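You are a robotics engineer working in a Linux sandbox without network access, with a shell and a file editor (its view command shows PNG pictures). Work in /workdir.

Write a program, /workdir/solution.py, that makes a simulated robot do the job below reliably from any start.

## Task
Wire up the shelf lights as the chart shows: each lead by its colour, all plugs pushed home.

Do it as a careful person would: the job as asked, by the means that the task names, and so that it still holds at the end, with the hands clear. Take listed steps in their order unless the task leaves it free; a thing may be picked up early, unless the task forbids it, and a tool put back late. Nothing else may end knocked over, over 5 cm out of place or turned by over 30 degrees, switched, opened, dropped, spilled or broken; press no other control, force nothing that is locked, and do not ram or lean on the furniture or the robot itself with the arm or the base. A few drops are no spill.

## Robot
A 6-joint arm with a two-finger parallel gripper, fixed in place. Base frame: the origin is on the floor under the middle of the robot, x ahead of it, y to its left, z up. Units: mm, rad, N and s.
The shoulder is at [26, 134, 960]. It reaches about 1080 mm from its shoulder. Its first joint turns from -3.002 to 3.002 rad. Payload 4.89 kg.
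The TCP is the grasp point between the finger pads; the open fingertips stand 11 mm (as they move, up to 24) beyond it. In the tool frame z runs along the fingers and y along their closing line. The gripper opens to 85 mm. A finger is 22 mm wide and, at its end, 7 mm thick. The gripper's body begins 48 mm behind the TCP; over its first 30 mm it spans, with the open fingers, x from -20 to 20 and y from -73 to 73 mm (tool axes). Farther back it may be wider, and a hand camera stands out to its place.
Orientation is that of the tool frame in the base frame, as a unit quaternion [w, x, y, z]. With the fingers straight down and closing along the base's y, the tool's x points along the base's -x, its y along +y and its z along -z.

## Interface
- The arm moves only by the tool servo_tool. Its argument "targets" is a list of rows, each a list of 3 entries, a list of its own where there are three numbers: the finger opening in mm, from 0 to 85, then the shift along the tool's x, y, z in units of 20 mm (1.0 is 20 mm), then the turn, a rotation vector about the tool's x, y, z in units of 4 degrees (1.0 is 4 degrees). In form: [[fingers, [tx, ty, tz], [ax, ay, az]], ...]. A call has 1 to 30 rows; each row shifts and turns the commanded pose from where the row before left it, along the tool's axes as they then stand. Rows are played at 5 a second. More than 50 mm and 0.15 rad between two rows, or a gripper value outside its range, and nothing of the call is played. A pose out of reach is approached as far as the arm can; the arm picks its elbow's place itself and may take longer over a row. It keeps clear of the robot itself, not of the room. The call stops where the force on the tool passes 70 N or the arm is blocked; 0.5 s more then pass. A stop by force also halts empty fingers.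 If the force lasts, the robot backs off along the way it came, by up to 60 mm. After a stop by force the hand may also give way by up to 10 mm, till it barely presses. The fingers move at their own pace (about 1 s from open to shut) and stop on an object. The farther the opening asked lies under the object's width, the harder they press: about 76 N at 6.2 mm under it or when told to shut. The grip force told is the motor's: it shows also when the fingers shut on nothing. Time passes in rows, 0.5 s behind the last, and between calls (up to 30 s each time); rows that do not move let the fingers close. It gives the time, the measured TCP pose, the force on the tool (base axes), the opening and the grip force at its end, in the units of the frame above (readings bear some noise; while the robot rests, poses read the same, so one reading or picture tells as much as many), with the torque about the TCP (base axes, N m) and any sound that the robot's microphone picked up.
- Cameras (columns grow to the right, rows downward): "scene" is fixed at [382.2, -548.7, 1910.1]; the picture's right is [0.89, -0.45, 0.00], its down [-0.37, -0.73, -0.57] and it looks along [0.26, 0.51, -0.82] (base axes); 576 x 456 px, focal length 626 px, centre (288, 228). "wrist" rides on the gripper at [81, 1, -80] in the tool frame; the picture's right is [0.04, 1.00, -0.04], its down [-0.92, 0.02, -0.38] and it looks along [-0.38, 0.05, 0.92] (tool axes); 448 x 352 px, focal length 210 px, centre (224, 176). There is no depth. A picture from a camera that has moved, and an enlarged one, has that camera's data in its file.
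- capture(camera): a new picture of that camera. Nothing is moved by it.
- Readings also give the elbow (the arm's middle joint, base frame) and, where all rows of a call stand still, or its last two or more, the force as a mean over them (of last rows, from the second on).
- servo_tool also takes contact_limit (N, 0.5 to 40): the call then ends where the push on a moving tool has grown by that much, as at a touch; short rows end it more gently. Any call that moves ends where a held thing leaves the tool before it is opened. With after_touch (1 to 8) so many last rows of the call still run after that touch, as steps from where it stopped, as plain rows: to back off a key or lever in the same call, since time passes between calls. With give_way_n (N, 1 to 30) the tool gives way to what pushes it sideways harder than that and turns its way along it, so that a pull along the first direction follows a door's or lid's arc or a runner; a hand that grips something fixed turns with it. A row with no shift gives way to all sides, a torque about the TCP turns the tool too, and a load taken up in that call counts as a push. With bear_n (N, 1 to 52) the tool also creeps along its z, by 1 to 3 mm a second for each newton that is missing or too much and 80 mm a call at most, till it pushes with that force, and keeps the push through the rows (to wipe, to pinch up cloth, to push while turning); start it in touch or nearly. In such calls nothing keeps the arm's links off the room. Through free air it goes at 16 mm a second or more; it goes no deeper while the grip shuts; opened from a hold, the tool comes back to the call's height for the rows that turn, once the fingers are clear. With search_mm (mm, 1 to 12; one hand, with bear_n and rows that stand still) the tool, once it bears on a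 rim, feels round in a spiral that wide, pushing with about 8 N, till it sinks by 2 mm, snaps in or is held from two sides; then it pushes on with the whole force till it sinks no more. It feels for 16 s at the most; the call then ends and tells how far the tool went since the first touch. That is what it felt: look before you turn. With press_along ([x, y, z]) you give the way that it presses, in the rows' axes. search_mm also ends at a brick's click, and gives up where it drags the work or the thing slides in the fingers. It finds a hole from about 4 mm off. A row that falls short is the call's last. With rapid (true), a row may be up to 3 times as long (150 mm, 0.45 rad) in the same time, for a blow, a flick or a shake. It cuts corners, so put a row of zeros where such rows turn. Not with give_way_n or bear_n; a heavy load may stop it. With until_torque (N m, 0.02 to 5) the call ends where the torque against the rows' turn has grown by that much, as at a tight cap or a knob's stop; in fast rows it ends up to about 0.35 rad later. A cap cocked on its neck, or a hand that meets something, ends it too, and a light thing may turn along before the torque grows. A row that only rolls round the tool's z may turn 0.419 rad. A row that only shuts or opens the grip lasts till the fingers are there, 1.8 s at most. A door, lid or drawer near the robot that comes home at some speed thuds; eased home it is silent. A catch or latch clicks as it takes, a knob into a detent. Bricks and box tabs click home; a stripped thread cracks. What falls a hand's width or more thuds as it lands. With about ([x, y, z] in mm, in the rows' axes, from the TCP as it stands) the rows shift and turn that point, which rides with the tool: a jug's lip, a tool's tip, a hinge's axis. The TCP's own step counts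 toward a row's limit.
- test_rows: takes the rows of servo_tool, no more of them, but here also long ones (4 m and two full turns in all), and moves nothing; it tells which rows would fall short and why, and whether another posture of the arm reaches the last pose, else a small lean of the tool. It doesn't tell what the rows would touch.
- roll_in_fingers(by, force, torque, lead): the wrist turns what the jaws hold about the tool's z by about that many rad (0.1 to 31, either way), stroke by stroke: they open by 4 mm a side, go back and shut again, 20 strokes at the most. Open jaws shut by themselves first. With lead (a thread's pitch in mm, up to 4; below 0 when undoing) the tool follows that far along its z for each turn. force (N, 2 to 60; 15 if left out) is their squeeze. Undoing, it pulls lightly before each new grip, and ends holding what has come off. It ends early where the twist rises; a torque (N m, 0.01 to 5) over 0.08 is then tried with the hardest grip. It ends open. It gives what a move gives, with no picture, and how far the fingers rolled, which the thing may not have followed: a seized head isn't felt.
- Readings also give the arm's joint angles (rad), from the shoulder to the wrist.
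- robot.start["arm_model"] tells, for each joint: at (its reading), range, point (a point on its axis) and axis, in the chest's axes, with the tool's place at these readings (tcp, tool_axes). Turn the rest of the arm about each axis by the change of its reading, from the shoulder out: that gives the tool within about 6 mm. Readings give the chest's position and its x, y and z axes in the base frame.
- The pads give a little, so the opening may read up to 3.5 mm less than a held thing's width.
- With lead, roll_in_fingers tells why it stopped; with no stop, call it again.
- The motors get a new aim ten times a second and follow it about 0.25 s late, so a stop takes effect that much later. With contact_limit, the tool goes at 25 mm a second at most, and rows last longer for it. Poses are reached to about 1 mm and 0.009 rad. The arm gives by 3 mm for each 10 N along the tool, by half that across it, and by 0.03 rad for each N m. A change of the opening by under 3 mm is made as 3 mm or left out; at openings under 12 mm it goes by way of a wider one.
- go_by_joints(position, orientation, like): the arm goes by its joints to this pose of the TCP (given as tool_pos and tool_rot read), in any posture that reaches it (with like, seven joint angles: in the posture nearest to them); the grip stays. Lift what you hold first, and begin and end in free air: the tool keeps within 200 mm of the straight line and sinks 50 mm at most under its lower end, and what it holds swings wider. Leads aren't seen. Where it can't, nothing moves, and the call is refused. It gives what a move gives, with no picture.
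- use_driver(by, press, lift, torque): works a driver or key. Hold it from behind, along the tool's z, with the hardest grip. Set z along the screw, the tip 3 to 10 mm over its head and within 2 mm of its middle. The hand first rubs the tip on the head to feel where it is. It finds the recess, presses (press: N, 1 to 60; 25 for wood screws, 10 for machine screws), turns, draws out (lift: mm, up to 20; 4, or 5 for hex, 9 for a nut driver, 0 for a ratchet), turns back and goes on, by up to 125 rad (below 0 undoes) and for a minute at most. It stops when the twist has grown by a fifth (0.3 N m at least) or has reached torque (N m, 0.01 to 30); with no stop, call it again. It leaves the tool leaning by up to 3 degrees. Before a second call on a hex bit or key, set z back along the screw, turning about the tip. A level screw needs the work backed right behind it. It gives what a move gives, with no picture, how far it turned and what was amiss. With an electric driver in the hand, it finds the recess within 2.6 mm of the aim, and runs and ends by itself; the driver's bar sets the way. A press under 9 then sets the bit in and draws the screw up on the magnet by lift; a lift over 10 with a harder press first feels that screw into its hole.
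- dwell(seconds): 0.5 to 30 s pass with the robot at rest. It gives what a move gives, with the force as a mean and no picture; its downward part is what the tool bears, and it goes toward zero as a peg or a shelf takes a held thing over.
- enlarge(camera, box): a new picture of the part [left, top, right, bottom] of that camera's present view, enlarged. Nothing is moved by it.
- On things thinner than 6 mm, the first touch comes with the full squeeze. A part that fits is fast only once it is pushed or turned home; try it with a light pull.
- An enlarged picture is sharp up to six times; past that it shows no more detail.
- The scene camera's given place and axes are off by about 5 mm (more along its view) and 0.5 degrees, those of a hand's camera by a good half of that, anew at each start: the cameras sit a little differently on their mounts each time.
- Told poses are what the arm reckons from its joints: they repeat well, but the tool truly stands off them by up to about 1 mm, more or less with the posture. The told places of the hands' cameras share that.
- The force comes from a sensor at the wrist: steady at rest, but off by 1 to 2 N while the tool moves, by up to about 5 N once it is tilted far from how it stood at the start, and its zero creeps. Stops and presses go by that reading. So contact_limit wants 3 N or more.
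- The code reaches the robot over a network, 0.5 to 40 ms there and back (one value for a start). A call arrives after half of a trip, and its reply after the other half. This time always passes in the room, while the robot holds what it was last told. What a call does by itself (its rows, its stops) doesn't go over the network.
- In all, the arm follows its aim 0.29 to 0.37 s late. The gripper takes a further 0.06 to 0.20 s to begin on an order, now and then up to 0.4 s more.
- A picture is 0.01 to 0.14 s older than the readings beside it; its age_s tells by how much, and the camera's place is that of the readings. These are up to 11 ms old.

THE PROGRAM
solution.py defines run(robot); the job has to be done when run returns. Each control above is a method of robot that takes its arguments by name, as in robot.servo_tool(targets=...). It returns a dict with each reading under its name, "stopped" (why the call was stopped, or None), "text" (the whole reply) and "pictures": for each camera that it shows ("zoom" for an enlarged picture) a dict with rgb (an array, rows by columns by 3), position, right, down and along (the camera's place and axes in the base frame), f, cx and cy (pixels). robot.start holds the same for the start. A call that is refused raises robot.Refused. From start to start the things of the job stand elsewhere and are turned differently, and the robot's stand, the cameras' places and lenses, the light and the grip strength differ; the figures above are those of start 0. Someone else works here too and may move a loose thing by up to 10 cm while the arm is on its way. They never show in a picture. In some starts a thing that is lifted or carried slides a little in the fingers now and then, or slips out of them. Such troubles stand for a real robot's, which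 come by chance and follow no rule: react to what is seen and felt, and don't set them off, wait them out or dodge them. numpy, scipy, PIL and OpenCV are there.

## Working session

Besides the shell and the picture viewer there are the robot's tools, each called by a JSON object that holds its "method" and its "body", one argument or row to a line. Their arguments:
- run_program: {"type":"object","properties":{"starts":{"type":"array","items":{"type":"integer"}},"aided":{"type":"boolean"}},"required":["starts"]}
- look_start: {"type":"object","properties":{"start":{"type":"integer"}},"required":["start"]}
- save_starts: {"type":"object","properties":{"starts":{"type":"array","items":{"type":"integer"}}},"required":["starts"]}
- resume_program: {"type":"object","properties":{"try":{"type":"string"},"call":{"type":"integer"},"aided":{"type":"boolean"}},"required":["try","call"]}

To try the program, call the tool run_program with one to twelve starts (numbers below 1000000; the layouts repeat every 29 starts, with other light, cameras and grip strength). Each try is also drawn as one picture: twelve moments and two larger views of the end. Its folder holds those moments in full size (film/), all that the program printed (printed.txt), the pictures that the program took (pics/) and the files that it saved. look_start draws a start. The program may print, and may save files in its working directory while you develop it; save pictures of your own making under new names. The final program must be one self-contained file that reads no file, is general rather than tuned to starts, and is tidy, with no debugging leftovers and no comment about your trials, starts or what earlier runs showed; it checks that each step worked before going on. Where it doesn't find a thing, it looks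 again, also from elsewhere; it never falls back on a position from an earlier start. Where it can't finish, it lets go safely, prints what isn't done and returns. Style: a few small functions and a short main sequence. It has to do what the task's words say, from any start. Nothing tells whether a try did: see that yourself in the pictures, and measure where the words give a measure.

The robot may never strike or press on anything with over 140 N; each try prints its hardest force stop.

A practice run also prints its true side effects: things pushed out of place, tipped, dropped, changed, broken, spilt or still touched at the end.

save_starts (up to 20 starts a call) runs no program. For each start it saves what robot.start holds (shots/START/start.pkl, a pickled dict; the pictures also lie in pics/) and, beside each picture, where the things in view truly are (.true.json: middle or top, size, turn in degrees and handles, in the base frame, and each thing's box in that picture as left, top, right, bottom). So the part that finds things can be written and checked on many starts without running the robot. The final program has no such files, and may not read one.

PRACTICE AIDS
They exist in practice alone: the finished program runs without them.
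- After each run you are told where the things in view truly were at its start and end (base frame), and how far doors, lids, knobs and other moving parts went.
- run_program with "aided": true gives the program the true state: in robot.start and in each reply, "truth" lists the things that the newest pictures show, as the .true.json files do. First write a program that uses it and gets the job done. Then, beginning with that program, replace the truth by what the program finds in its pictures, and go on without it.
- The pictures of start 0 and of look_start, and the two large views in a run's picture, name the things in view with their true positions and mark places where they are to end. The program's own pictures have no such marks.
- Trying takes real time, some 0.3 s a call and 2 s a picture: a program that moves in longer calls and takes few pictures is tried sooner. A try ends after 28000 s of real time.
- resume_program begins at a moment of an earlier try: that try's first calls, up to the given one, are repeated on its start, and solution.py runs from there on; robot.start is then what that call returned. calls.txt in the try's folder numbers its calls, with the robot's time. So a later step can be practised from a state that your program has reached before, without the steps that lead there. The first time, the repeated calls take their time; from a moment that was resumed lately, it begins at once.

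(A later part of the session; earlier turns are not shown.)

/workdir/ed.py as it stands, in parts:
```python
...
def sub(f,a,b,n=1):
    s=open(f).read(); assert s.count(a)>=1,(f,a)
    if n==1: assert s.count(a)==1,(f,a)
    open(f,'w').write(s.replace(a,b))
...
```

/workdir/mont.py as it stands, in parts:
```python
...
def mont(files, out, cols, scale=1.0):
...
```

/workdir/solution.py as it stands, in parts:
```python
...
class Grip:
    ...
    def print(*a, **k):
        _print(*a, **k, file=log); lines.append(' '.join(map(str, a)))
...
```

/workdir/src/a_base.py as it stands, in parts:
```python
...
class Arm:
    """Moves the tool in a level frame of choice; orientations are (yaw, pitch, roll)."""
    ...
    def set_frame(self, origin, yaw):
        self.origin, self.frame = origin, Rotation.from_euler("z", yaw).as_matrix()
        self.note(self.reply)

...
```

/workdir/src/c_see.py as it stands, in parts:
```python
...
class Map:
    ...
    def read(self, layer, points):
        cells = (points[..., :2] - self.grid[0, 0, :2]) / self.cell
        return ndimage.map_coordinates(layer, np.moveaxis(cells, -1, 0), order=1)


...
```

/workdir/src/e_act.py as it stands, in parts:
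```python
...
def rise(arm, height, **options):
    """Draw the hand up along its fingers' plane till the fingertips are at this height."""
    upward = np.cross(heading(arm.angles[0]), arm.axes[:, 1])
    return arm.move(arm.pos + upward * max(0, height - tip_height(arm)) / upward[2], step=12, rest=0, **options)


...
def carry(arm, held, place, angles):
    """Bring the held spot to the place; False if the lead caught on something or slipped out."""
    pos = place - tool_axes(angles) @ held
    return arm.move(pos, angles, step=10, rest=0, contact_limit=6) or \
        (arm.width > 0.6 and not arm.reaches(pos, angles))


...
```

```bash
cd /workdir && cat src/c_see.py && cat src/b_survey.py
```

```text
# From here on, places are in the bench frame: its origin is on the table under the socket of lamp 3,
# x points into the sockets and y runs to the left along the rail.
RAIL_ENDS = (-45, 762)
BOX_HEIGHT, SOCKET_HEIGHT = 58.0, 35.0
PLUG_RADIUS, BODY_HALF, PIN_LENGTH, CABLE = 6.25, 13.0, 9.5, 4.3
# The chart: each colour's two sockets in the order of plugging, and the lead's length from plug to plug.
LEADS = {"black": (0, 1), "red": (2, 3), "blue": (9, 6), "green": (8, 5), "yellow": (7, 4)}
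LENGTHS = {"black": 282, "red": 282, "blue": 442, "green": 402, "yellow": 362}


def patch(along, across, spacing=1.0):
    """Points that fill a rectangle and its mirror image across the x axis."""
    a, b = (np.linspace(*span, int((span[1] - span[0]) / spacing) + 1) for span in (along, across))
    return np.array([(x, side * y, 0) for x in a for y in b for side in (1, -1)])


def turned(points, yaw):
    return points @ Rotation.from_euler("z", yaw).as_matrix().T


def by_rail(points, margin):
    x, y = points[..., 0], points[..., 1]
    return (x > -margin) & (y > RAIL_ENDS[0] - margin) & (y < RAIL_ENDS[1] + margin)


def ramp(value, zero, one):
    return np.clip((value - zero) / (one - zero), 0, 1)


@dataclass
class Spot:
    """A plug's middle or a point of a cable, with the direction toward the lead's end."""
    pos: np.ndarray
    yaw: float
    score: float = 1.0


class Map:
    """How much each point of a level grid looks like each lead."""

    def __init__(self, low, high, z, cell):
        self.cell = cell
        self.grid = np.stack(np.broadcast_arrays(*np.mgrid[low[0]:high[0]:cell, low[1]:high[1]:cell], z), axis=-1)
        self.x, self.y = self.grid[..., 0], self.grid[..., 1]
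        self.layers = {colour: np.zeros(self.x.shape, np.float32) for colour in LEADS}
        self.range = np.full(self.x.shape, np.inf)
        self.rgb = np.zeros(self.grid.shape, np.uint8) #DEV

    def add(self, view, usable):
        if usable.sum() < 100:
            return
        rgb = view.sample(self.grid)
        distance = np.where(usable, np.linalg.norm(self.grid - view.pos, axis=2), np.inf)
        nearer = distance < self.range
        self.range[nearer] = distance[nearer]
        self.rgb[nearer] = rgb[nearer] #DEV
        rgb[~usable] = np.median(rgb[usable], axis=0)
        for colour, layer in colour_layers(rgb, self.cell).items():
            self.layers[colour][nearer] = layer[nearer]
        self.layers["black"][by_rail(self.grid, 12)] = 0  # the rail's shadow

    def read(self, layer, points):
        cells = (points[..., :2] - self.grid[0, 0, :2]) / self.cell
        return ndimage.map_coordinates(layer, np.moveaxis(cells, -1, 0), order=1)


def colour_layers(rgb, cell):
    """Tell the leads by their hue and by how they stand out from the table round them."""
    def tones(image):
        log = np.log(cv2.GaussianBlur(image.astype(np.float32), (0, 0), 0.7) + 8)
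        return np.array([log[..., 0] - log[..., 1], log[..., 1] - log[..., 2], log.max(axis=2)])

    def disc(size):
        return cv2.getStructuringElement(cv2.MORPH_ELLIPSE, (int(size / cell) | 1,) * 2)

    red, yellow, _ = own = tones(rgb)
    redder, yellower, lighter = own - tones(cv2.medianBlur(rgb, int(60 / cell) | 1))
    layers = {
        "red": ramp(redder, 0.12, 0.28) * ramp(red - yellow, 0, 0.15) * ramp(lighter + redder, -0.2, 0.1),
        "yellow": ramp(yellower, 0.12, 0.3) * ramp(yellow - red, 0, 0.15) * ramp(lighter + yellower, -0.05, 0.2)
        * ramp(red, -0.15, -0.07),
        "green": ramp(red, -0.08, -0.2) * ramp(redder, -0.12, -0.25) * ramp(yellow, -0.05, 0.05),
        "blue": ramp(red + yellow, -0.25, -0.45) * ramp(yellow, -0.05, -0.15),
    }
    glare = ramp(lighter - redder + 0.3 * yellower, 0.05, 0.13) * ramp(red, -0.12, -0.06) * ramp(yellow, -0.03, 0.03)
    layers["yellow"] = np.maximum(layers["yellow"], glare * cv2.dilate(layers["yellow"], disc(17)))
    coloured = cv2.dilate(np.maximum.reduce(list(layers.values())), disc(5))
    greyer = np.clip(-redder - yellower, -0.4, 0.4)
    layers["black"] = ramp(np.minimum(-lighter, 0.7) + 1.5 * greyer, 0.6, 0.9) * (1 - coloured)
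    return {colour: cv2.morphologyEx(layer, cv2.MORPH_CLOSE, disc(7)) for colour, layer in layers.items()}


# Parts of an outline with their weights: the colour is expected in some and not in the others.
PLUG_OUTLINE = [(patch((-12.5, 12.5), (0.75, 5.75), 1.25), 0.8), (patch((-21, -14), (0.5, 2.5)), 0.1),
                (patch((-34, -24), (0.5, 0.5)), 0.1), (patch((-12, 12), (7, 9), 2), -0.35),
                (patch((14, 18), (3.5, 6)), -0.15), (patch((-19, -15), (5, 6.5)), -0.1),
                (patch((16, 28), (0.5, 1.5)), -0.1)]
SEATED_OUTLINE = [(patch((-12.5, -1), (0.75, 5.75), 1.25), 0.7), (patch((-22.5, -14), (0.5, 2.5)), 0.3),
                  (patch((-12, -1), (7, 9), 2), -0.3), (patch((-20, -13.5), (5, 6.5)), -0.2),
                  (patch((-30, -23.5), (3, 4)), -0.1)]
CABLE_OUTLINE = [(patch((-12, 12), (0.5, 1.5)), 1.0), (patch((-12, 12), (3, 5)), -0.7)]


def fit_outline(seen, colour, outline, pos, yaws, reach):
    """The best place for the outline within reach of pos, from coarse to fine."""
    points = np.concatenate([part for part, _ in outline])
    weights = np.concatenate([np.full(len(part), weight / len(part)) for part, weight in outline])
    for spread in (0.14, 0.05, 0.02, 0):
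        places = pos + patch((-reach, reach), (0, reach), reach / 2)
        scores = np.array([seen.read(seen.layers[colour], places[:, None] + turned(points, yaw)) @ weights
                           for yaw in yaws])
        i, j = np.unravel_index(scores.argmax(), scores.shape)
        pos, yaws, reach = places[j], yaws[i] + np.linspace(-spread, spread, 5), reach / 2.5
    return Spot(pos, yaws[0], scores.max())


def find_plugs(seen, colour):
    """The plugs of this colour, the clearest first."""
    thick = cv2.GaussianBlur(seen.layers[colour], (0, 0), 5 / seen.cell)
    fits, plugs = [], []
    while thick.max() > 0.5 and len(fits) < 8:
        peak = seen.grid.reshape(-1, 3)[thick.argmax()]
        fits.append(fit_outline(seen, colour, PLUG_OUTLINE, peak, np.arange(24) * np.pi / 12, 6))
        thick[np.hypot(seen.x - peak[0], seen.y - peak[1]) < 22] = 0
    for plug in sorted(fits, key=lambda fit: -fit.score):
        if plug.score > 0.62 and all(np.linalg.norm(plug.pos - other.pos) > 35 for other in plugs):
            plugs.append(plug)
    return plugs


def trace_cable(seen, colour, start):
    """Spots every 6 mm along the cable, backward from this one."""
    spots, reach, bends = [start], np.arange(2, 26, 2.0), np.linspace(-0.5, 0.5, 21)
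    while len(spots) * 6 < LENGTHS[colour] - 48:
        last = spots[-1]
        ways = np.array([heading(last.yaw + bend) for bend in bends])
        scores = seen.read(seen.layers[colour], last.pos - reach[:, None, None] * ways).mean(axis=0)
        best = np.argmax(ndimage.gaussian_filter1d(scores, 1) - 0.3 * bends ** 2)
        if scores[best] < 0.15:
            break
        spots.append(Spot(last.pos - 6 * ways[best], last.yaw + bends[best], scores[best]))
    return spots


class Camera:
    def __init__(self, robot, arm):
        self.robot, self.arm, self.error = robot, arm, np.zeros(6)
        self.mount = view_of(robot.start["pictures"]["wrist"]).in_frame(arm.pos, arm.axes)
        self.size = np.array(self.mount.rgb.shape[1::-1])

    def aim(self, target, distance, *choices):
        """Put the target amid what the fingers leave free, in the first orientation that is in reach."""
        sight = self.mount.pos + distance * np.array([-0.2, 0, 0.98])
        poses = [(target - tool_axes(angles) @ sight, angles) for angles in choices]
        self.arm.move(*next((pose for pose in poses if self.arm.reaches(*pose)), poses[-1]))

    def pixels(self, points):
        return self.mount.corrected(self.error).project((points - self.arm.pos) @ self.arm.axes)

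    def zoom(self, pixel, times):
        half = self.size / 2 / times
        pixel = np.clip(pixel, half, self.size - half)
        box = [int(round(v)) for v in (*(pixel - half), *(pixel + half))]
        view = view_of(self.robot.enlarge(camera="wrist", box=box)["pictures"]["zoom"])
        return view.corrected(self.error).in_frame(self.arm.origin, self.arm.frame)

    def shows(self, view, points):
        """Which points lie in the picture and not behind the nearly shut fingers."""
        pixels, ray = view.project(points), (points - view.pos) @ self.arm.axes
        ahead, aside = -ray[..., 0] / ray[..., 2], np.abs(ray[..., 1] / ray[..., 2])
        return np.all((pixels > 0) & (pixels < self.size - 1), axis=-1) & (ahead < np.where(aside < 0.45, 0.56, 0.9))


# The sockets from the left: supply out, switch in and out, splitter in and 1 to 3, lamps 1 to 3.
SOCKET_SPACING = np.array([671.0, 582, 538, 446, 398, 356, 314, 200, 100, 0])


def log_grey(rgb, blur):
    return np.log(cv2.GaussianBlur(rgb.astype(np.float32).mean(axis=2), (0, 0), blur) + 10)


def dark_dots(view, z):
    """Lone dark dots, as points on the level z, and their contrast."""
    grey, contrast = log_grey(view.rgb, 1.2), 0
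    for radius in (6, 9):
        ring = cv2.circle(np.zeros((19, 19), np.uint8), (9, 9), radius, 1)
        low, high = cv2.erode(grey, ring), cv2.dilate(grey, ring)
        contrast = np.maximum(contrast, low - grey - 0.7 * (high - low))
    contrast = cv2.GaussianBlur(contrast, (0, 0), 1.5)
    rows, cols = np.nonzero((contrast == ndimage.maximum_filter(contrast, 11)) & (contrast > 0.05))
    return view.on_level(np.column_stack([cols, rows]), z), contrast[rows, cols]


def socket_row(views, z):
    """The sockets of the splitter and the lamps as they appear on the level z, or None."""
    dots, contrast = (np.concatenate(part) for part in zip(*(dark_dots(view, z) for view in views)))
    best, best_score = None, 0
    for first in dots:
        for last in dots:
            length = np.linalg.norm(first - last)
            if first[1] - last[1] < 0.7 * length or not 280 < length < 700:
                continue
            row = last + np.outer(SOCKET_SPACING[3:] / SOCKET_SPACING[3], first - last)
            gaps = np.linalg.norm(row[:, None] - dots, axis=2)
            hit = gaps.min(axis=1) < 0.012 * length
            score = contrast[gaps.argmin(axis=1)[hit]].sum()
            if hit.sum() >= 6 and score > best_score:
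                best, best_score = row, score
    return best


def sight_row(camera, target, distance, angles):
    camera.aim(target, distance, angles)
    row = camera.pixels(target)[1]
    views = [camera.zoom([column, row], 2) for column in (0, camera.size[0])]
    return views[0].pos, socket_row(views, target[2])


def find_sockets(robot, camera):
    """Search for the sockets from place to place; each time two sightings agree, give their rough places."""
    scene = view_of(robot.start["pictures"]["scene"])
    middle = scene.on_level(scene.centre, robot.start["chest position"][2] - 180)
    for shift in ((100, -70), (100, -200), (100, 60), (200, -100), (20, -100), (180, 40), (180, -240)):
        eye, row = sight_row(camera, middle + [*shift, 0], 370, (0, 0.65, 0))
        if row is None:
            continue
        yaw = np.arctan2(row[-1, 0] - row[0, 0], row[0, 1] - row[-1, 1])
        eye2, row2 = sight_row(camera, row[2], 340, (yaw - 0.4, 0.85, 0))
        if row2 is None:
            continue
        rays, rays2 = (row - eye) / (row - eye)[:, 2:], (row2 - eye2) / (row2 - eye2)[:, 2:]
        rise = np.sum((row2 - row) * (rays - rays2)) / np.sum((rays - rays2) ** 2)
        row, row2 = row + rise * rays, row2 + rise * rays2
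        if np.abs(row - row2).max() < 10:
            yield row2[-1] + np.outer(SOCKET_SPACING / SOCKET_SPACING[3], row2[0] - row2[-1])


def socket_pixel(view, guess, left):
    """The pixel of the socket's round rim near the guess, or None."""
    steps = np.arange(-110, 111) * 0.125
    grid = guess + steps[None, :, None] * left + steps[:, None, None] * UP
    slope = np.array(np.gradient(log_grey(view.sample(grid), 1.2)))
    slope /= np.linalg.norm(slope, axis=0) + 0.015
    offset = np.mgrid[-32:33, -32:33]
    distance = np.linalg.norm(offset, axis=0) + 1e-9
    score = 0
    for radius in range(21, 28):
        ring = np.exp(-(distance - radius) ** 2 / 2)
        score = np.maximum(score, sum(cv2.filter2D(s, -1, o / distance * ring / ring.sum())
                                      for s, o in zip(slope, offset)))
    return view.project(grid.reshape(-1, 3)[score.argmax()]) if score.max() > 0.55 else None


def adjust(sightings, sockets):
    """Fit the camera's mounting error and the sockets, which lie in a level line, to the sightings."""
    def misfit(x):
        points = sockets + x[6:].reshape(-1, 3)
        forward = np.cross(unit(points[0] - points[-1]), UP)
        spread = points - points.mean(axis=0)
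        seen = [(view.corrected(x[:6]).project(points[i]) - pixel) * np.linalg.norm(points[i] - view.pos) / view.f
                for i, view, pixel in sightings]
        return np.concatenate([*seen, spread @ UP, spread @ forward, 0.08 * x[:3], 0.04 * x[3:6], 0.005 * x[6:]])

    fit = least_squares(misfit, np.zeros(6 + sockets.size), loss="soft_l1", f_scale=0.3)
    good = np.linalg.norm(fit.fun[:2 * len(sightings)].reshape(-1, 2), axis=1) < 1
    counts = np.bincount([s[0] for s, ok in zip(sightings, good) if ok], minlength=len(sockets))
    print('\nBA',fit.x[:6],counts,len(good)-good.sum(),np.median(abs(fit.fun[:2*len(good)])),abs(fit.x[6:]).reshape(-1,3).max(0)) #DEV
    return fit.x[:6], sockets + fit.x[6:].reshape(-1, 3), counts


def measure_sockets(camera, sockets):
    """Look at every socket from several sides; this also calibrates the camera."""
    left = unit(sockets[0] - sockets[-1])
    yaw = np.arctan2(-left[0], left[1])
    sightings = []
    for index, turn, pitch in ((4, 0, 0.85), (1, 0.5, 0.4), (1, 0, 0.85), (1, -0.4, 0.7), (4, -0.9, 0.35),
                               (5, 0, 0.25), (5, 0.9, 0.35), (8, -0.6, 0.5), (8, 0, 0.85), (9, 0.4, 0.5)):
        camera.aim(sockets[index], 190, (yaw + turn, pitch, 0))
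        for i, (socket, pixel) in enumerate(zip(sockets, camera.pixels(sockets))):
            if np.linalg.norm(socket - sockets[index]) < 170 and np.all((pixel > 12) & (pixel < camera.size - 12)):
                view = camera.zoom(pixel, 6)
                found = socket_pixel(view, socket, left)
                if found is not None:
                    sightings.append((i, view, found))
    error, sockets, counts = adjust(sightings, sockets)
    if counts.min() < 1 or counts.sum() < 18:
        return None
    camera.error = error
    return sockets
```

```bash
cd /workdir && cat dbg.py src/z_dev.py src/x_exp.py ed.py ev.py mont.py; ls runs
```

```text
import cv2,numpy as np
COL={'black':(200,200,200),'red':(0,0,255),'yellow':(0,220,255),'green':(0,200,0),'blue':(255,100,0)}
def draw_map(m,spots=(),traces=()):
    a=m.rgb[...,::-1].copy();b=np.clip(sum(m.layers[c][...,None]*np.array(COL[c]) for c in COL),0,255).astype(np.uint8)
    a=a[::-1,::-1].copy();b=b[::-1,::-1].copy()
    px=lambda p:(int(round((m.y.max()-p[1])/m.cell)),int(round((m.x.max()-p[0])/m.cell)))
    for s in spots:
        d=np.array([np.cos(s.yaw),np.sin(s.yaw),0]);n=np.array([-d[1],d[0],0])
        cv2.polylines(a,[np.array([px(s.pos+d*u+n*v) for u,v in((13,6.25),(23,0),(13,-6.25),(-13,-6.25),(-13,6.25))])],True,(255,255,255))
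        cv2.putText(b,'%.2f'%s.score,px(s.pos+[-20,10,0]),0,0.45,(255,255,255))
    for s in traces: cv2.circle(a,px(s.pos),1,(255,255,255),-1)
    return np.vstack([a,b])


np.set_printoptions(precision=1, suppress=True, linewidth=200, legacy='1.25')
_n = [0]
def show(name, seen, spots, grip=None):
    _n[0] += 1
    cv2.imwrite('d%03d_%s.jpg' % (_n[0], name), draw_map(seen, spots, [grip.spot] if grip else []))
def snap_hand(bench, held, name):
    _n[0] += 1
    v = bench.camera.zoom(bench.camera.pixels(bench.arm.pos + bench.arm.axes @ held), 4)
    cv2.imwrite('d%03d_%s.png' % (_n[0], name), v.rgb[..., ::-1])
    import pickle
    pickle.dump(dict(view=vars(v), pos=bench.arm.pos, axes=bench.arm.axes, held=held, angles=bench.arm.angles, width=bench.arm.width), open('d%03d_%s.pkl' % (_n[0], name), 'wb'))
_run = run
_print = print
def run(robot):
    global print
    log = open('log.txt', 'w', buffering=1)
    lines = []
    def print(*a, **k):
        _print(*a, **k, file=log); lines.append(' '.join(map(str, a)))
    class W:
        start = robot.start; Refused = robot.Refused; n = 0
        def __getattr__(s, name):
            def f(**k):
                r = getattr(robot, name)(**k); W.n += 1
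                ex = [l for l in r['text'].split('\n') if l.startswith('heard') or 'short' in l]
                if name == 'servo_tool' and (r['stopped'] and (k.get('contact_limit') in (None, 5, 6) or 'as much as was asked' not in r['stopped']) or (ex and ex != ['heard: snap'])):
                    print('   [call %d t %.0f %s %s F %s w %s]' % (W.n, r['time'], (r['stopped'] or '')[:110], ex, r['wrist_force'], r['grip_width']))
                return r
            return f
    _run(W())
    _print(lines[-1], 'failed steps', sum('FAILED' in l for l in lines), 'aside', sum('aside' in l for l in lines))
import pickle
def run(robot):
    np.set_printoptions(precision=2, suppress=True, linewidth=200, legacy='1.25')
    r=robot.start
    R=Rotation.from_quat(np.roll(r['tool_rot'],-1)).as_matrix()
    left=R[:,1]*[1,1,0]; left=unit(left); fw=np.cross(left,UP); B=np.column_stack([fw,left,UP])
    p0=np.array(r['tool_pos'])+19*fw
    def mv(d,step=1.2,rest=2,turn=(0,0,0),g=0,**k):
        n=int(np.linalg.norm(d)/step)+1
        rows=[[g,list(R.T@B@d/n/20),list(np.array(turn)/n/4)]]*n+[[g,[0,0,0],[0,0,0]]]*rest
        r=robot.servo_tool(targets=rows,**k)
        print(np.array(d),'pos',(r['tool_pos']-p0)@B,'F',r['wrist_force']@B,'M',r['moment']@B,r['grip_width'],r['gripper_force'],'snap' in r['text'],bool(r['stopped']))
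        return r
    def look(name):
        v=view_of(robot.capture(camera='scene')['pictures']['scene']); px=v.project(p0+R@[0,0,23])
        r=robot.enlarge(camera='scene',box=[int(px[0]-24),int(px[1]-19),int(px[0]+24),int(px[1]+19)])
        cv2.imwrite(name+'.png',r['pictures']['zoom']['rgb'][...,::-1])
        r=robot.enlarge(camera='wrist',box=[150,150,290,260]); cv2.imwrite(name+'w.png',r['pictures']['zoom']['rgb'][...,::-1])
        print([((t['centre']-p0)@B,t['tilt']) for t in r['truth'] if 'plug' in t['name'] and np.linalg.norm(t['centre']-p0)<45])
    def tr():
        r=robot.capture(camera='wrist'); print('     ',[((t['centre']-p0)@B,t['tilt']) for t in r['truth'] if 'plug' in t['name'] and np.linalg.norm(t['centre']-p0)<45])
    tr()
    if r['time']>500:
        mv([31,0,0],contact_limit=24,rest=0); tr()
        mv([13,0,0],step=3); tr()
        pin=np.array([-0.7,0,23.5])+R.T@fw*17
        for t in (3,3,3,3,-3,-3):
            r=mv([0,0,0],turn=(0,-t,0),about=list(pin)); tr()
            if 'snap' in r['text']: return
        for t in (3,-3,3):
            r=mv([2,0,0],step=3,turn=(0,-t,0),about=list(pin)); tr()
            if 'snap' in r['text']: return
    else:
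        mv([9,0,0])
        for i in range(12): mv([2,0,0]); tr()
import re
def sub(f,a,b,n=1):
    s=open(f).read(); assert s.count(a)>=1,(f,a)
    if n==1: assert s.count(a)==1,(f,a)
    open(f,'w').write(s.replace(a,b))
def func(f,name,new):
    s=open(f).read()
    i=s.index('\ndef %s('%name)+1
    m=re.search(r'\n\n\n',s[i:]); j=i+m.start()+1 if m else len(s)
    open(f,'w').write(s[:i]+new.lstrip('\n')+s[j:] if new else s[:i]+s[j+2:])
A,B,C,D,E=['src/'+n+'.py' for n in ('a_base','b_survey','c_see','d_plan','e_act')]
import glob,re,os,cv2
def steps(R):
    """list of (header+lines, files) per step"""
    txt=open(R+'/log.txt').read()
    parts=re.split(r'\n(?=\d+ t )',txt)[1:]
    fs=sorted(f for f in glob.glob(R+'/d[0-9][0-9][0-9]_*') if not f.endswith('pkl'))
    groups=[]
    for f in fs:
        if 'over' in f: groups.append([])
        if groups: groups[-1].append(f)
    return list(zip(parts,groups))
def lab(f,t,half=False):
    im=cv2.imread(f)
    if half: im=im[:im.shape[0]//2].copy()
    cv2.putText(im,t,(3,14),0,0.45,(255,255,255),1); return im
def callof(R,f):
    import numpy as np
    im=cv2.imread(glob.glob(R+'/'+f+'*.png')[0])
    for p in glob.glob(R+'/pics/*zoom.png'):
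        q=cv2.imread(p)
        if q.shape==im.shape and np.abs(q.astype(int)-im).mean()<0.5: return p
def inhand(f,t=''):
    import pickle,numpy as np,solution as S
    d=pickle.load(open(f[:-3]+'pkl','rb')); v=S.View(**d['view']); im=v.rgb[...,::-1].copy()
    c=d['pos']+d['axes']@d['held']; a=S.heading(d['angles'][0]); l=d['axes'][:,1]; u=np.cross(a,l)
    for x,r in ((13,6.25),(-13,6.25),(22.5,2.5),(-23,3)):
        P=v.project(np.array([c+a*x+r*(l*np.cos(k)+u*np.sin(k)) for k in np.linspace(0,6.28,24)]))
        cv2.polylines(im,[P.round().astype(int)],True,(255,255,255))
    P=v.project(np.array([d['pos']+d['axes']@[x,y,24] for x,y in ((11,13),(11,-13),(-11,-13),(-11,13))]))
    cv2.polylines(im,[P.round().astype(int)],True,(0,255,255))
    cv2.putText(im,f[5:-4]+t,(3,18),0,0.6,(255,255,255),1)
    return im
def callno(R,f):
    p=callof(R,f); ps=sorted(glob.glob(R+'/pics/*zoom.png'),key=lambda f:int(f.split('/')[-1].split('_')[0]))
    return [l for l in open(R+'/calls.txt') if 'enlarge' in l][ps.index(p)].strip()
import sys, cv2, numpy as np
def mont(files, out, cols, scale=1.0):
    ims=[cv2.imread(f) if isinstance(f,str) else f for f in files]
    ims=[cv2.resize(i,None,fx=scale,fy=scale,interpolation=cv2.INTER_CUBIC if scale>1 else cv2.INTER_AREA) for i in ims]
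    h=max(i.shape[0] for i in ims); w=max(i.shape[1] for i in ims)
    rows=(len(ims)+cols-1)//cols
    M=np.zeros((rows*h,cols*w,3),np.uint8)
    for k,i in enumerate(ims):
        M[(k//cols)*h:(k//cols)*h+i.shape[0],(k%cols)*w:(k%cols)*w+i.shape[1]]=i
    cv2.imwrite(out,M)
if __name__=='__main__':
    mont(sys.argv[4:],sys.argv[1],int(sys.argv[2]),float(sys.argv[3]))
003_start0
004_start0
005_start0
007_start12
007_start15
007_start17
007_start20
007_start3
007_start5
007_start6
007_start9
008_start1
008_start15
008_start17
008_start2
008_start4
008_start7
009_start0
010_start1
010_start2
010_start3
010_start4
010_start5
010_start7
011_start1
011_start10
011_start3
011_start6
011_start8
011_start9
012_start1
013_start1
014_start1
015_start10
016_start1
017_start10
018_start10
018_start117
018_start30
018_start32
018_start59
018_start61
018_start88
018_start90
019_start30
019_start61
019_start88
```

```bash
cd /workdir && cat runs/019_start61/log.txt; ls runs/019_start61 runs/019_start61/film; python3 - <<'E'
import cv2,glob
from mont import mont
fs=sorted(glob.glob('runs/019_start61/d*over.jpg'))
ims=[cv2.imread(f) for f in fs]
mont([i[:i.shape[0]//2] for i in ims],'v/a.png',1)
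E
```

```text
BA [-0.7  1.4 -8.2 -3.4 -0.6  6.1] [3 3 3 7 4 4 4 3 3 3] 0 0.07123534423496215 [4.4 3.1 2.8]
table -0.2 edge -210.0
0 t 69.8 ('black', array([-190.,  168.,    5.]), 1.59, 0.0, True, 0.0)
   recheck (array([-190.7,  169. ,    6.2]), array([1.6, 0. , 0. ]), 0.89, True)
   touch -0.1 off [-0.8 -0.1 -0.1] width 12.4
   tail aim [-158.  411.    5.] 23.0 end 685.0
   push snap 1 off [ 0.9  0.3 -2.2] [-3.7 -1.9 -2.4] 12.4
   seat 0 [-0.5  0.   0. ] 0.0 0.97
Not done: a plug has not snapped home on these leads: black, red, blue, green, yellow.
runs/019_start61:
calls.txt
d001_over.jpg
d002_close.jpg
d003_taken.pkl
d003_taken.png
d004_before.pkl
d004_before.png
d005_seat.jpg
d006_over.jpg
film
film.png
log.txt
pics
printed.txt
solution.py

runs/019_start61/film:
00_0s.png
01_13s.png
02_27s.png
03_33s.png
04_46s.png
05_60s.png
06_74s.png
07_90s.png
08_109s.png
09_115s.png
10_130s.png
11_144s.png
```

View /workdir/v/a.png

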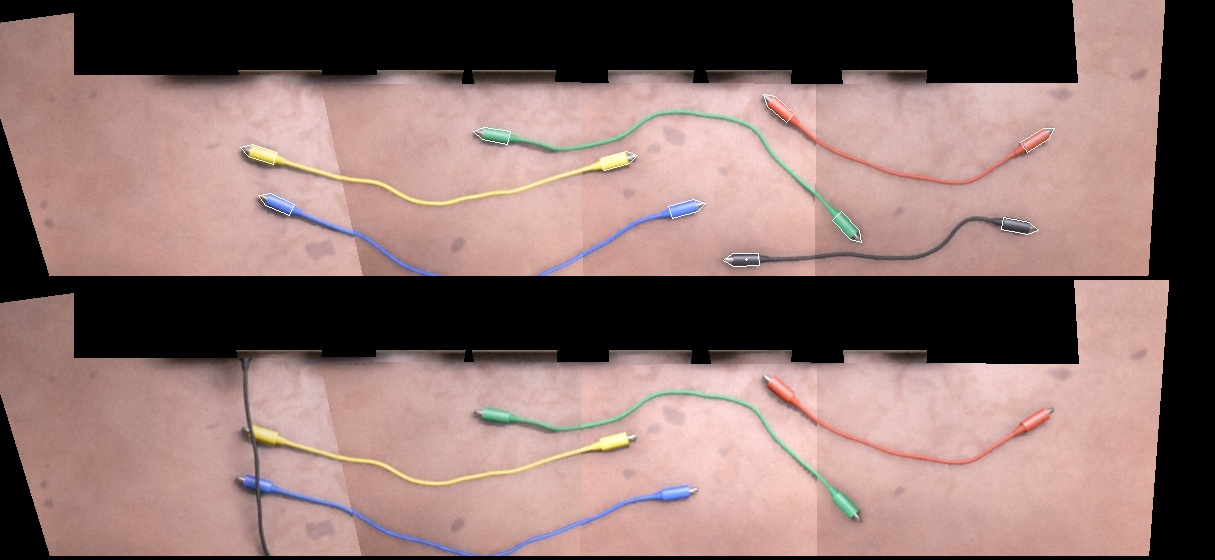

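```bash
cd /workdir && python3 mont.py v/a.png 3 1 runs/019_start61/film/0[6-9]* runs/019_start61/film/10*; grep -n "servo" runs/019_start61/calls.txt | sed -n 28,60p | cut -c1-150
```

```text
82:82 74.5 s servo_tool
84:84 75.6 s servo_tool
85:85 77.2 s servo_tool
86:86 80.5 s servo_tool
87:87 82.3 s servo_tool
89:89 84.6 s servo_tool
90:90 85.4 s servo_tool
91:91 89.9 s servo_tool
92:92 102.6 s servo_tool
93:93 108.8 s servo_tool
94:94 112.0 s servo_tool
95:95 114.2 s servo_tool
96:96 115.4 s servo_tool
98:98 121.0 s servo_tool
99:99 122.8 s servo_tool
100:100 124.7 s servo_tool
101:101 128.7 s servo_tool
103:103 129.6 s servo_tool
104:104 133.6 s servo_tool
106:106 136.2 s servo_tool
108:108 138.5 s servo_tool
110:110 140.9 s servo_tool
112:112 143.9 s servo_tool
```

View /workdir/v/a.png

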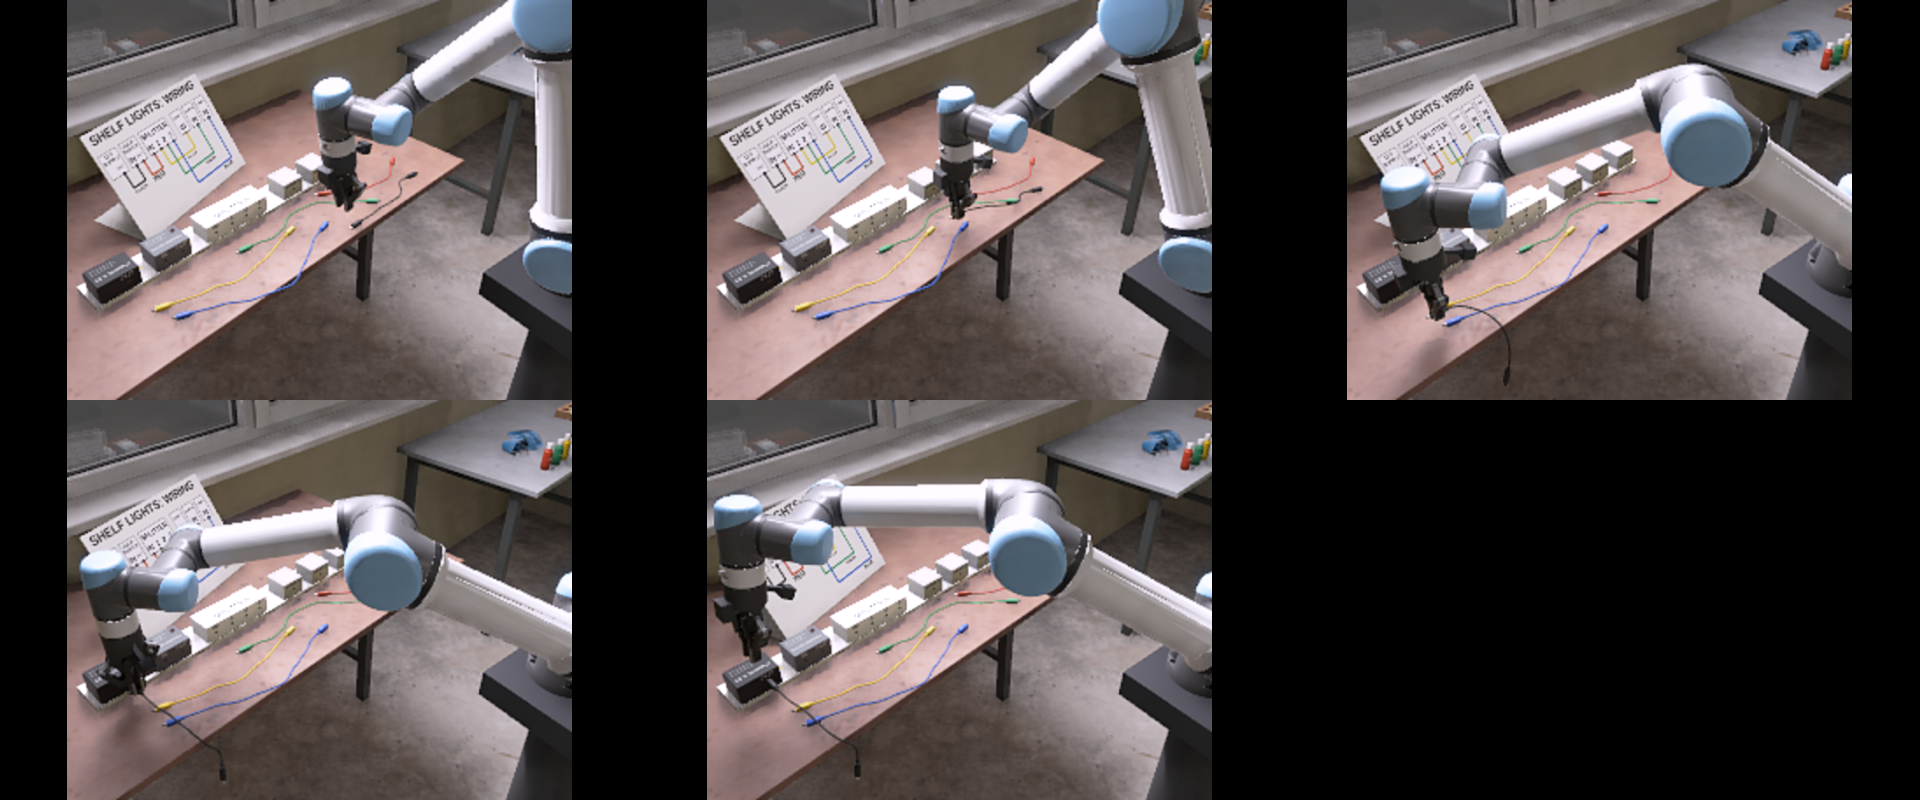

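```bash
cd /workdir && python3 - <<'E'
import pickle,numpy as np
d=pickle.load(open('runs/019_start61/d003_taken.pkl','rb'))
open('src/x_exp.py','w').write('''
def run(robot):
    np.set_printoptions(precision=0, suppress=True, linewidth=200, legacy='1.25')
    r=robot.start
    R=Rotation.from_quat(np.roll(r['tool_rot'],-1)).as_matrix()
    F=R@np.array(%r).T; yaw=np.arctan2(F[1,0],F[0,0]); F=Rotation.from_euler('z',yaw).as_matrix()
    O=np.array(r['tool_pos'])-F@np.array(%r); held=np.array(%r)
    arm=Arm.__new__(Arm); arm.robot,arm.opening,arm.reply,arm.snaps=robot,0.0,r,0; arm.shoulder=np.array([26,134,960.]); arm.set_frame(O,yaw)
    def tr():
        r=robot.capture(camera='scene'); print(arm.pos,round(arm.angles[0],1),[((t['centre']-O)@F) for t in r['truth'] if 'plug' in t['name'] and 'black' in t['name'] and np.linalg.norm((t['centre']-O)@F-arm.pos)>40])
    H=HH
    rise(arm,40); tr()
    for y in (248,350,450,520,580,630,685):
        carry(arm,held,np.array([-135,y,H]),(1.4,0,0)); tr()
    carry(arm,held,np.array([-135,685,50]),(1.4,0,0)); tr()
    carry(arm,held,np.array([-102,678,50]),(0.7,0,0)); tr()
    carry(arm,held,np.array([-70,671,50]),(0,0,0)); tr()
    carry(arm,held,np.array([-34,671,35]),(0,0,0)); tr()
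'''%(d['axes'].tolist(),d['pos'].tolist(),d['held'].tolist()))
E
(cat src/a_base.py src/b_survey.py src/c_see.py src/d_plan.py src/e_act.py; echo "HH=50"; cat src/x_exp.py) > solution.py; sed -n 86,90p runs/019_start61/calls.txt
```

```text
86 80.5 s servo_tool
87 82.3 s servo_tool
88 82.3 s enlarge
89 84.6 s servo_tool
90 85.4 s servo_tool
```

{"method": "resume_program", "body": {
  "try": "019_start61",
  "call": 87,
  "aided": true
}}

```text
start 61: the program ran to its end; ended at 117 s after 24 calls; force stops 0; side effects: lt black lead a is still touched; picture: runs/020_start61/film.png
truly, at the start (base frame, mm): black lead middle [519.0, 53.0, 745.0]; black plug middle [491.0, 189.0, 748.0], turned -175.0 degrees; black plug middle [560.0, -73.0, 748.0], turned -2.0 degrees; red lead middle [607.0, 43.0, 745.0]; red plug middle [643.0, 174.0, 748.0], turned 144.0 degrees; red plug middle [645.0, -81.0, 748.0], turned 44.0 degrees; yellow lead middle [526.0, 503.0, 745.0]; yellow plug middle [532.0, 681.0, 748.0], turned 157.0 degrees; yellow plug middle [571.0, 331.0, 748.0], turned -170.0 degrees; green lead middle [599.0, 265.0, 745.0]; green plug middle [582.0, 453.0, 749.0], turned -138.0 degrees; green plug middle [538.0, 94.0, 748.0], turned -36.0 degrees; blue lead middle [461.0, 451.0, 745.0]; blue plug middle [486.0, 658.0, 748.0], turned -12.0 degrees; blue plug middle [533.0, 257.0, 748.0], turned 26.0 degrees
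truly, at the end (base frame, mm): black lead middle [457.0, 666.0, 747.0]; black plug middle [581.0, 707.0, 778.0], turned 17.0 degrees; black plug middle [380.0, 631.0, 660.0], turned -136.0 degrees; red lead middle [607.0, 43.0, 745.0]; red plug middle [643.0, 174.0, 748.0], turned 144.0 degrees; yellow lead middle [526.0, 503.0, 745.0]; yellow plug middle [532.0, 681.0, 748.0], turned 157.0 degrees; yellow plug middle [571.0, 331.0, 748.0], turned -170.0 degrees; green lead middle [600.0, 266.0, 745.0]; green plug middle [582.0, 454.0, 749.0], turned -127.0 degrees; blue lead middle [468.0, 467.0, 745.0]; blue plug middle [484.0, 679.0, 748.0], turned -6.0 degrees; blue plug middle [528.0, 264.0, 748.0], turned 20.0 degrees; wiring chart middle [906.0, 471.0, 867.0], turned -67.0 degrees
[-192.  167.   64.] 1.6 [array([-157.,  -97.,    6.])]
[-136.  246.   68.] 1.4 [array([-169.,  -19.,    7.])]
[-134.  349.   68.] 1.4 [array([-182.,   87.,    6.])]
[-135.  449.   68.] 1.4 [array([-171.,  185.,    6.])]
[-136.  518.   68.] 1.4 [array([-177.,  255.,    7.])]
[-134.  579.   68.] 1.4 [array([-192.,  316.,    7.])]
[-136.  629.   69.] 1.4 [array([-222.,  377.,    2.])]
[-135.  683.   68.] 1.4 [array([-252.,  571., -123.])]
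[-136.  684.   68.] 1.4 [array([-236.,  553., -123.])]
[-102.  677.   68.] 0.7 [array([-237.,  574., -121.])]
[-71. 671.  69.] -0.0 [array([-235.,  601., -107.])]
[-36. 670.  53.] 0.0 [array([-244.,  620.,  -82.])]
```

```bash
cd /workdir && (cat src/a_base.py src/b_survey.py src/c_see.py src/d_plan.py src/e_act.py; echo "HH=150"; cat src/x_exp.py) > solution.py
```

```text
(no output)
```

{"method": "resume_program", "body": {
  "try": "019_start61",
  "call": 87,
  "aided": true
}}

```text
start 61: the program ran to its end; ended at 122 s after 24 calls; force stops 0; side effects: lt black lead a is still touched; picture: runs/021_start61/film.png
truly, at the start (base frame, mm): black lead middle [519.0, 53.0, 745.0]; black plug middle [491.0, 189.0, 748.0], turned -175.0 degrees; black plug middle [560.0, -73.0, 748.0], turned -2.0 degrees; red lead middle [607.0, 43.0, 745.0]; red plug middle [643.0, 174.0, 748.0], turned 144.0 degrees; red plug middle [645.0, -81.0, 748.0], turned 44.0 degrees; yellow lead middle [526.0, 503.0, 745.0]; yellow plug middle [532.0, 681.0, 748.0], turned 157.0 degrees; yellow plug middle [571.0, 331.0, 748.0], turned -170.0 degrees; green lead middle [599.0, 265.0, 745.0]; green plug middle [582.0, 453.0, 749.0], turned -138.0 degrees; green plug middle [538.0, 94.0, 748.0], turned -36.0 degrees; blue lead middle [461.0, 451.0, 745.0]; blue plug middle [486.0, 658.0, 748.0], turned -12.0 degrees; blue plug middle [533.0, 257.0, 748.0], turned 26.0 degrees
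truly, at the end (base frame, mm): black lead middle [488.0, 627.0, 757.0]; black plug middle [581.0, 707.0, 776.0], turned 62.0 degrees; black plug middle [458.0, 504.0, 749.0], turned -91.0 degrees; red lead middle [607.0, 43.0, 745.0]; red plug middle [643.0, 174.0, 748.0], turned 144.0 degrees; yellow lead middle [526.0, 503.0, 745.0]; yellow plug middle [532.0, 681.0, 748.0], turned 157.0 degrees; yellow plug middle [571.0, 331.0, 748.0], turned -170.0 degrees; green lead middle [597.0, 270.0, 745.0]; green plug middle [582.0, 459.0, 749.0], turned -125.0 degrees; blue lead middle [461.0, 451.0, 745.0]; blue plug middle [486.0, 658.0, 748.0], turned -12.0 degrees; blue plug middle [531.0, 256.0, 748.0], turned 23.0 degrees; wiring chart middle [906.0, 471.0, 867.0], turned -67.0 degrees
[-192.  167.   64.] 1.6 [array([-157.,  -97.,    6.])]
[-135.  247.  168.] 1.4 [array([-165.,   21.,   12.])]
[-136.  348.  169.] 1.4 [array([-113.,  118.,   13.])]
[-135.  450.  168.] 1.4 [array([-124.,  223.,   13.])]
[-135.  519.  168.] 1.4 [array([-136.,  292.,   13.])]
[-136.  578.  168.] 1.4 [array([-145.,  350.,   12.])]
[-134.  629.  168.] 1.4 [array([-148.,  401.,   12.])]
[-136.  683.  168.] 1.4 [array([-151.,  456.,   12.])]
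[-135.  684.   67.] 1.4 [array([-160.,  422.,    6.])]
[-103.  676.   68.] 0.7 [array([-166.,  434.,    6.])]
[-71. 672.  68.] -0.0 [array([-177.,  471.,    7.])]
[-36. 671.  53.] -0.0 [array([-183.,  484.,    7.])]
```

```bash
cd /workdir && python3 - <<'E'
from ed import *
sub('src/x_exp.py',">40])",">40],[(np.round(((t['centre']-O)@F-arm.pos)@arm.axes-held,1).tolist(),t['tilt']) for t in robot.capture(camera='wrist')['truth'] if 'plug' in t['name'] and np.linalg.norm((t['centre']-O)@F-arm.pos)<40])")
sub('src/x_exp.py',"(248,350,450,520,580,630,685)","(248,450,685)")
s=open('src/x_exp.py').read().replace('-135','-80').replace('-102','-75').replace('1.4','1.5')
open('src/x_exp.py','w').write(s)
E
(cat src/a_base.py src/b_survey.py src/c_see.py src/d_plan.py src/e_act.py; echo "HH=150"; cat src/x_exp.py) > solution.py
```

```text
(no output)
```

{"method": "resume_program", "body": {
  "try": "019_start61",
  "call": 87,
  "aided": true
}}

```text
start 61: the program ran to its end; ended at 121 s after 24 calls; force stops 0; side effects: lt black lead a is still touched; picture: runs/022_start61/film.png
truly, at the start (base frame, mm): black lead middle [519.0, 53.0, 745.0]; black plug middle [491.0, 189.0, 748.0], turned -175.0 degrees; black plug middle [560.0, -73.0, 748.0], turned -2.0 degrees; red lead middle [607.0, 43.0, 745.0]; red plug middle [643.0, 174.0, 748.0], turned 144.0 degrees; red plug middle [645.0, -81.0, 748.0], turned 44.0 degrees; yellow lead middle [526.0, 503.0, 745.0]; yellow plug middle [532.0, 681.0, 748.0], turned 157.0 degrees; yellow plug middle [571.0, 331.0, 748.0], turned -170.0 degrees; green lead middle [599.0, 265.0, 745.0]; green plug middle [582.0, 453.0, 749.0], turned -138.0 degrees; green plug middle [538.0, 94.0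, 748.0], turned -36.0 degrees; blue lead middle [461.0, 451.0, 745.0]; blue plug middle [486.0, 658.0, 748.0], turned -12.0 degrees; blue plug middle [533.0, 257.0, 748.0], turned 26.0 degrees
truly, at the end (base frame, mm): black lead middle [507.0, 620.0, 755.0]; black plug middle [581.0, 707.0, 777.0], turned 26.0 degrees; black plug middle [521.0, 495.0, 749.0], turned -129.0 degrees; red lead middle [607.0, 43.0, 745.0]; red plug middle [643.0, 174.0, 748.0], turned 144.0 degrees; yellow lead middle [526.0, 503.0, 745.0]; yellow plug middle [532.0, 681.0, 748.0], turned 158.0 degrees; yellow plug middle [571.0, 331.0, 748.0], turned -180.0 degrees; green lead middle [599.0, 268.0, 745.0]; green plug middle [581.0, 458.0, 749.0], turned -126.0 degrees; blue lead middle [461.0, 451.0, 745.0]; blue plug middle [486.0, 658.0, 748.0], turned -12.0 degrees; blue plug middle [533.0, 257.0, 748.0], turned 27.0 degrees; wiring chart middle [906.0, 471.0, 867.0], turned -67.0 degrees
[-192.  167.   64.] 1.6 [array([-157.,  -97.,    6.])] [([2.1, 0.1, 0.8], 90)]
[-80. 247. 168.] 1.5 [array([-136.,   31.,   11.])] [([1.9, -0.1, 0.8], 90)]
[-81. 449. 169.] 1.5 [array([-81., 222.,  12.])] [([1.4, -0.0, 0.3], 91)]
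[-81. 684. 168.] 1.5 [array([-87., 457.,  12.])] [([1.7, -0.7, 1.1], 91)]
[-80. 684.  68.] 1.5 [array([-95., 420.,   6.])] [([2.3, -0.5, 0.4], 90)]
[-77. 677.  68.] 0.7 [array([-104.,  432.,    6.])] [([0.9, -1.0, 0.3], 91)]
[-71. 671.  67.] -0.0 [array([-122.,  466.,    7.])] [([-0.1, -0.8, -0.2], 92)]
[-36. 671.  53.] -0.0 [array([-122.,  467.,    7.])] [([0.7, -0.8, 0.7], 92)]
```

```bash
cd /workdir && python3 - <<'E'
from ed import *
s=open('src/x_exp.py').read().replace('-80','-135').replace('-75','-102').replace('(248,450,685)','(248,450,560,620,660)')
open('src/x_exp.py','w').write(s)
E
(cat src/a_base.py src/b_survey.py src/c_see.py src/d_plan.py src/e_act.py; echo "HH=95"; cat src/x_exp.py) > solution.py
```

```text
(no output)
```

{"method": "resume_program", "body": {
  "try": "019_start61",
  "call": 87,
  "aided": true
}}

```text
start 61: the program ran to its end; ended at 118 s after 30 calls; force stops 0; side effects: lt black lead a is still touched; picture: runs/023_start61/film.png
truly, at the start (base frame, mm): black lead middle [519.0, 53.0, 745.0]; black plug middle [491.0, 189.0, 748.0], turned -175.0 degrees; black plug middle [560.0, -73.0, 748.0], turned -2.0 degrees; red lead middle [607.0, 43.0, 745.0]; red plug middle [643.0, 174.0, 748.0], turned 144.0 degrees; red plug middle [645.0, -81.0, 748.0], turned 44.0 degrees; yellow lead middle [526.0, 503.0, 745.0]; yellow plug middle [532.0, 681.0, 748.0], turned 157.0 degrees; yellow plug middle [571.0, 331.0, 748.0], turned -170.0 degrees; green lead middle [599.0, 265.0, 745.0]; green plug middle [582.0, 453.0, 749.0], turned -138.0 degrees; green plug middle [538.0, 94.0, 748.0], turned -36.0 degrees; blue lead middle [461.0, 451.0, 745.0]; blue plug middle [486.0, 658.0, 748.0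], turned -12.0 degrees; blue plug middle [533.0, 257.0, 748.0], turned 26.0 degrees
truly, at the end (base frame, mm): black lead middle [493.0, 626.0, 757.0]; black plug middle [582.0, 707.0, 776.0], turned 75.0 degrees; black plug middle [470.0, 502.0, 748.0], turned -22.0 degrees; red lead middle [607.0, 43.0, 745.0]; red plug middle [643.0, 174.0, 748.0], turned 144.0 degrees; yellow lead middle [526.0, 503.0, 745.0]; yellow plug middle [532.0, 681.0, 748.0], turned 150.0 degrees; yellow plug middle [571.0, 331.0, 748.0], turned -169.0 degrees; green lead middle [598.0, 268.0, 745.0]; green plug middle [582.0, 456.0, 749.0], turned -126.0 degrees; blue lead middle [461.0, 451.0, 745.0]; blue plug middle [486.0, 658.0, 748.0], turned -12.0 degrees; blue plug middle [533.0, 257.0, 748.0], turned 25.0 degrees; wiring chart middle [906.0, 471.0, 867.0], turned -67.0 degrees
[-192.  167.   64.] 1.6 [array([-157.,  -97.,    6.])] [([2.1, 0.1, 0.8], 90)]
[-135.  246.  112.] 1.5 [array([-161.,   -5.,    7.])] [([1.9, -0.7, 0.6], 90)]
[-135.  449.  113.] 1.5 [array([-125.,  196.,    8.])] [([1.6, -1.0, 1.0], 90)]
[-135.  557.  112.] 1.5 [array([-131.,  303.,    8.])] [([1.9, -0.9, 0.6], 90)]
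[-135.  619.  113.] 1.5 [array([-137.,  365.,    8.])] [([1.4, -0.6, 0.5], 90)]
[-135.  658.  113.] 1.5 [array([-139.,  405.,    7.])] [([0.9, -0.6, 0.3], 90)]
[-135.  683.   68.] 1.5 [array([-141.,  416.,    6.])] [([2.0, -0.9, 0.3], 90)]
[-102.  677.   68.] 0.7 [array([-149.,  434.,    6.])] [([1.3, -0.7, 0.9], 90)]
[-72. 671.  69.] 0.0 [array([-164.,  469.,    7.])] [([0.4, -0.3, 1.3], 90)]
[-35. 671.  53.] -0.0 [array([-171.,  481.,    6.])] [([0.3, -0.9, 1.2], 90)]
```

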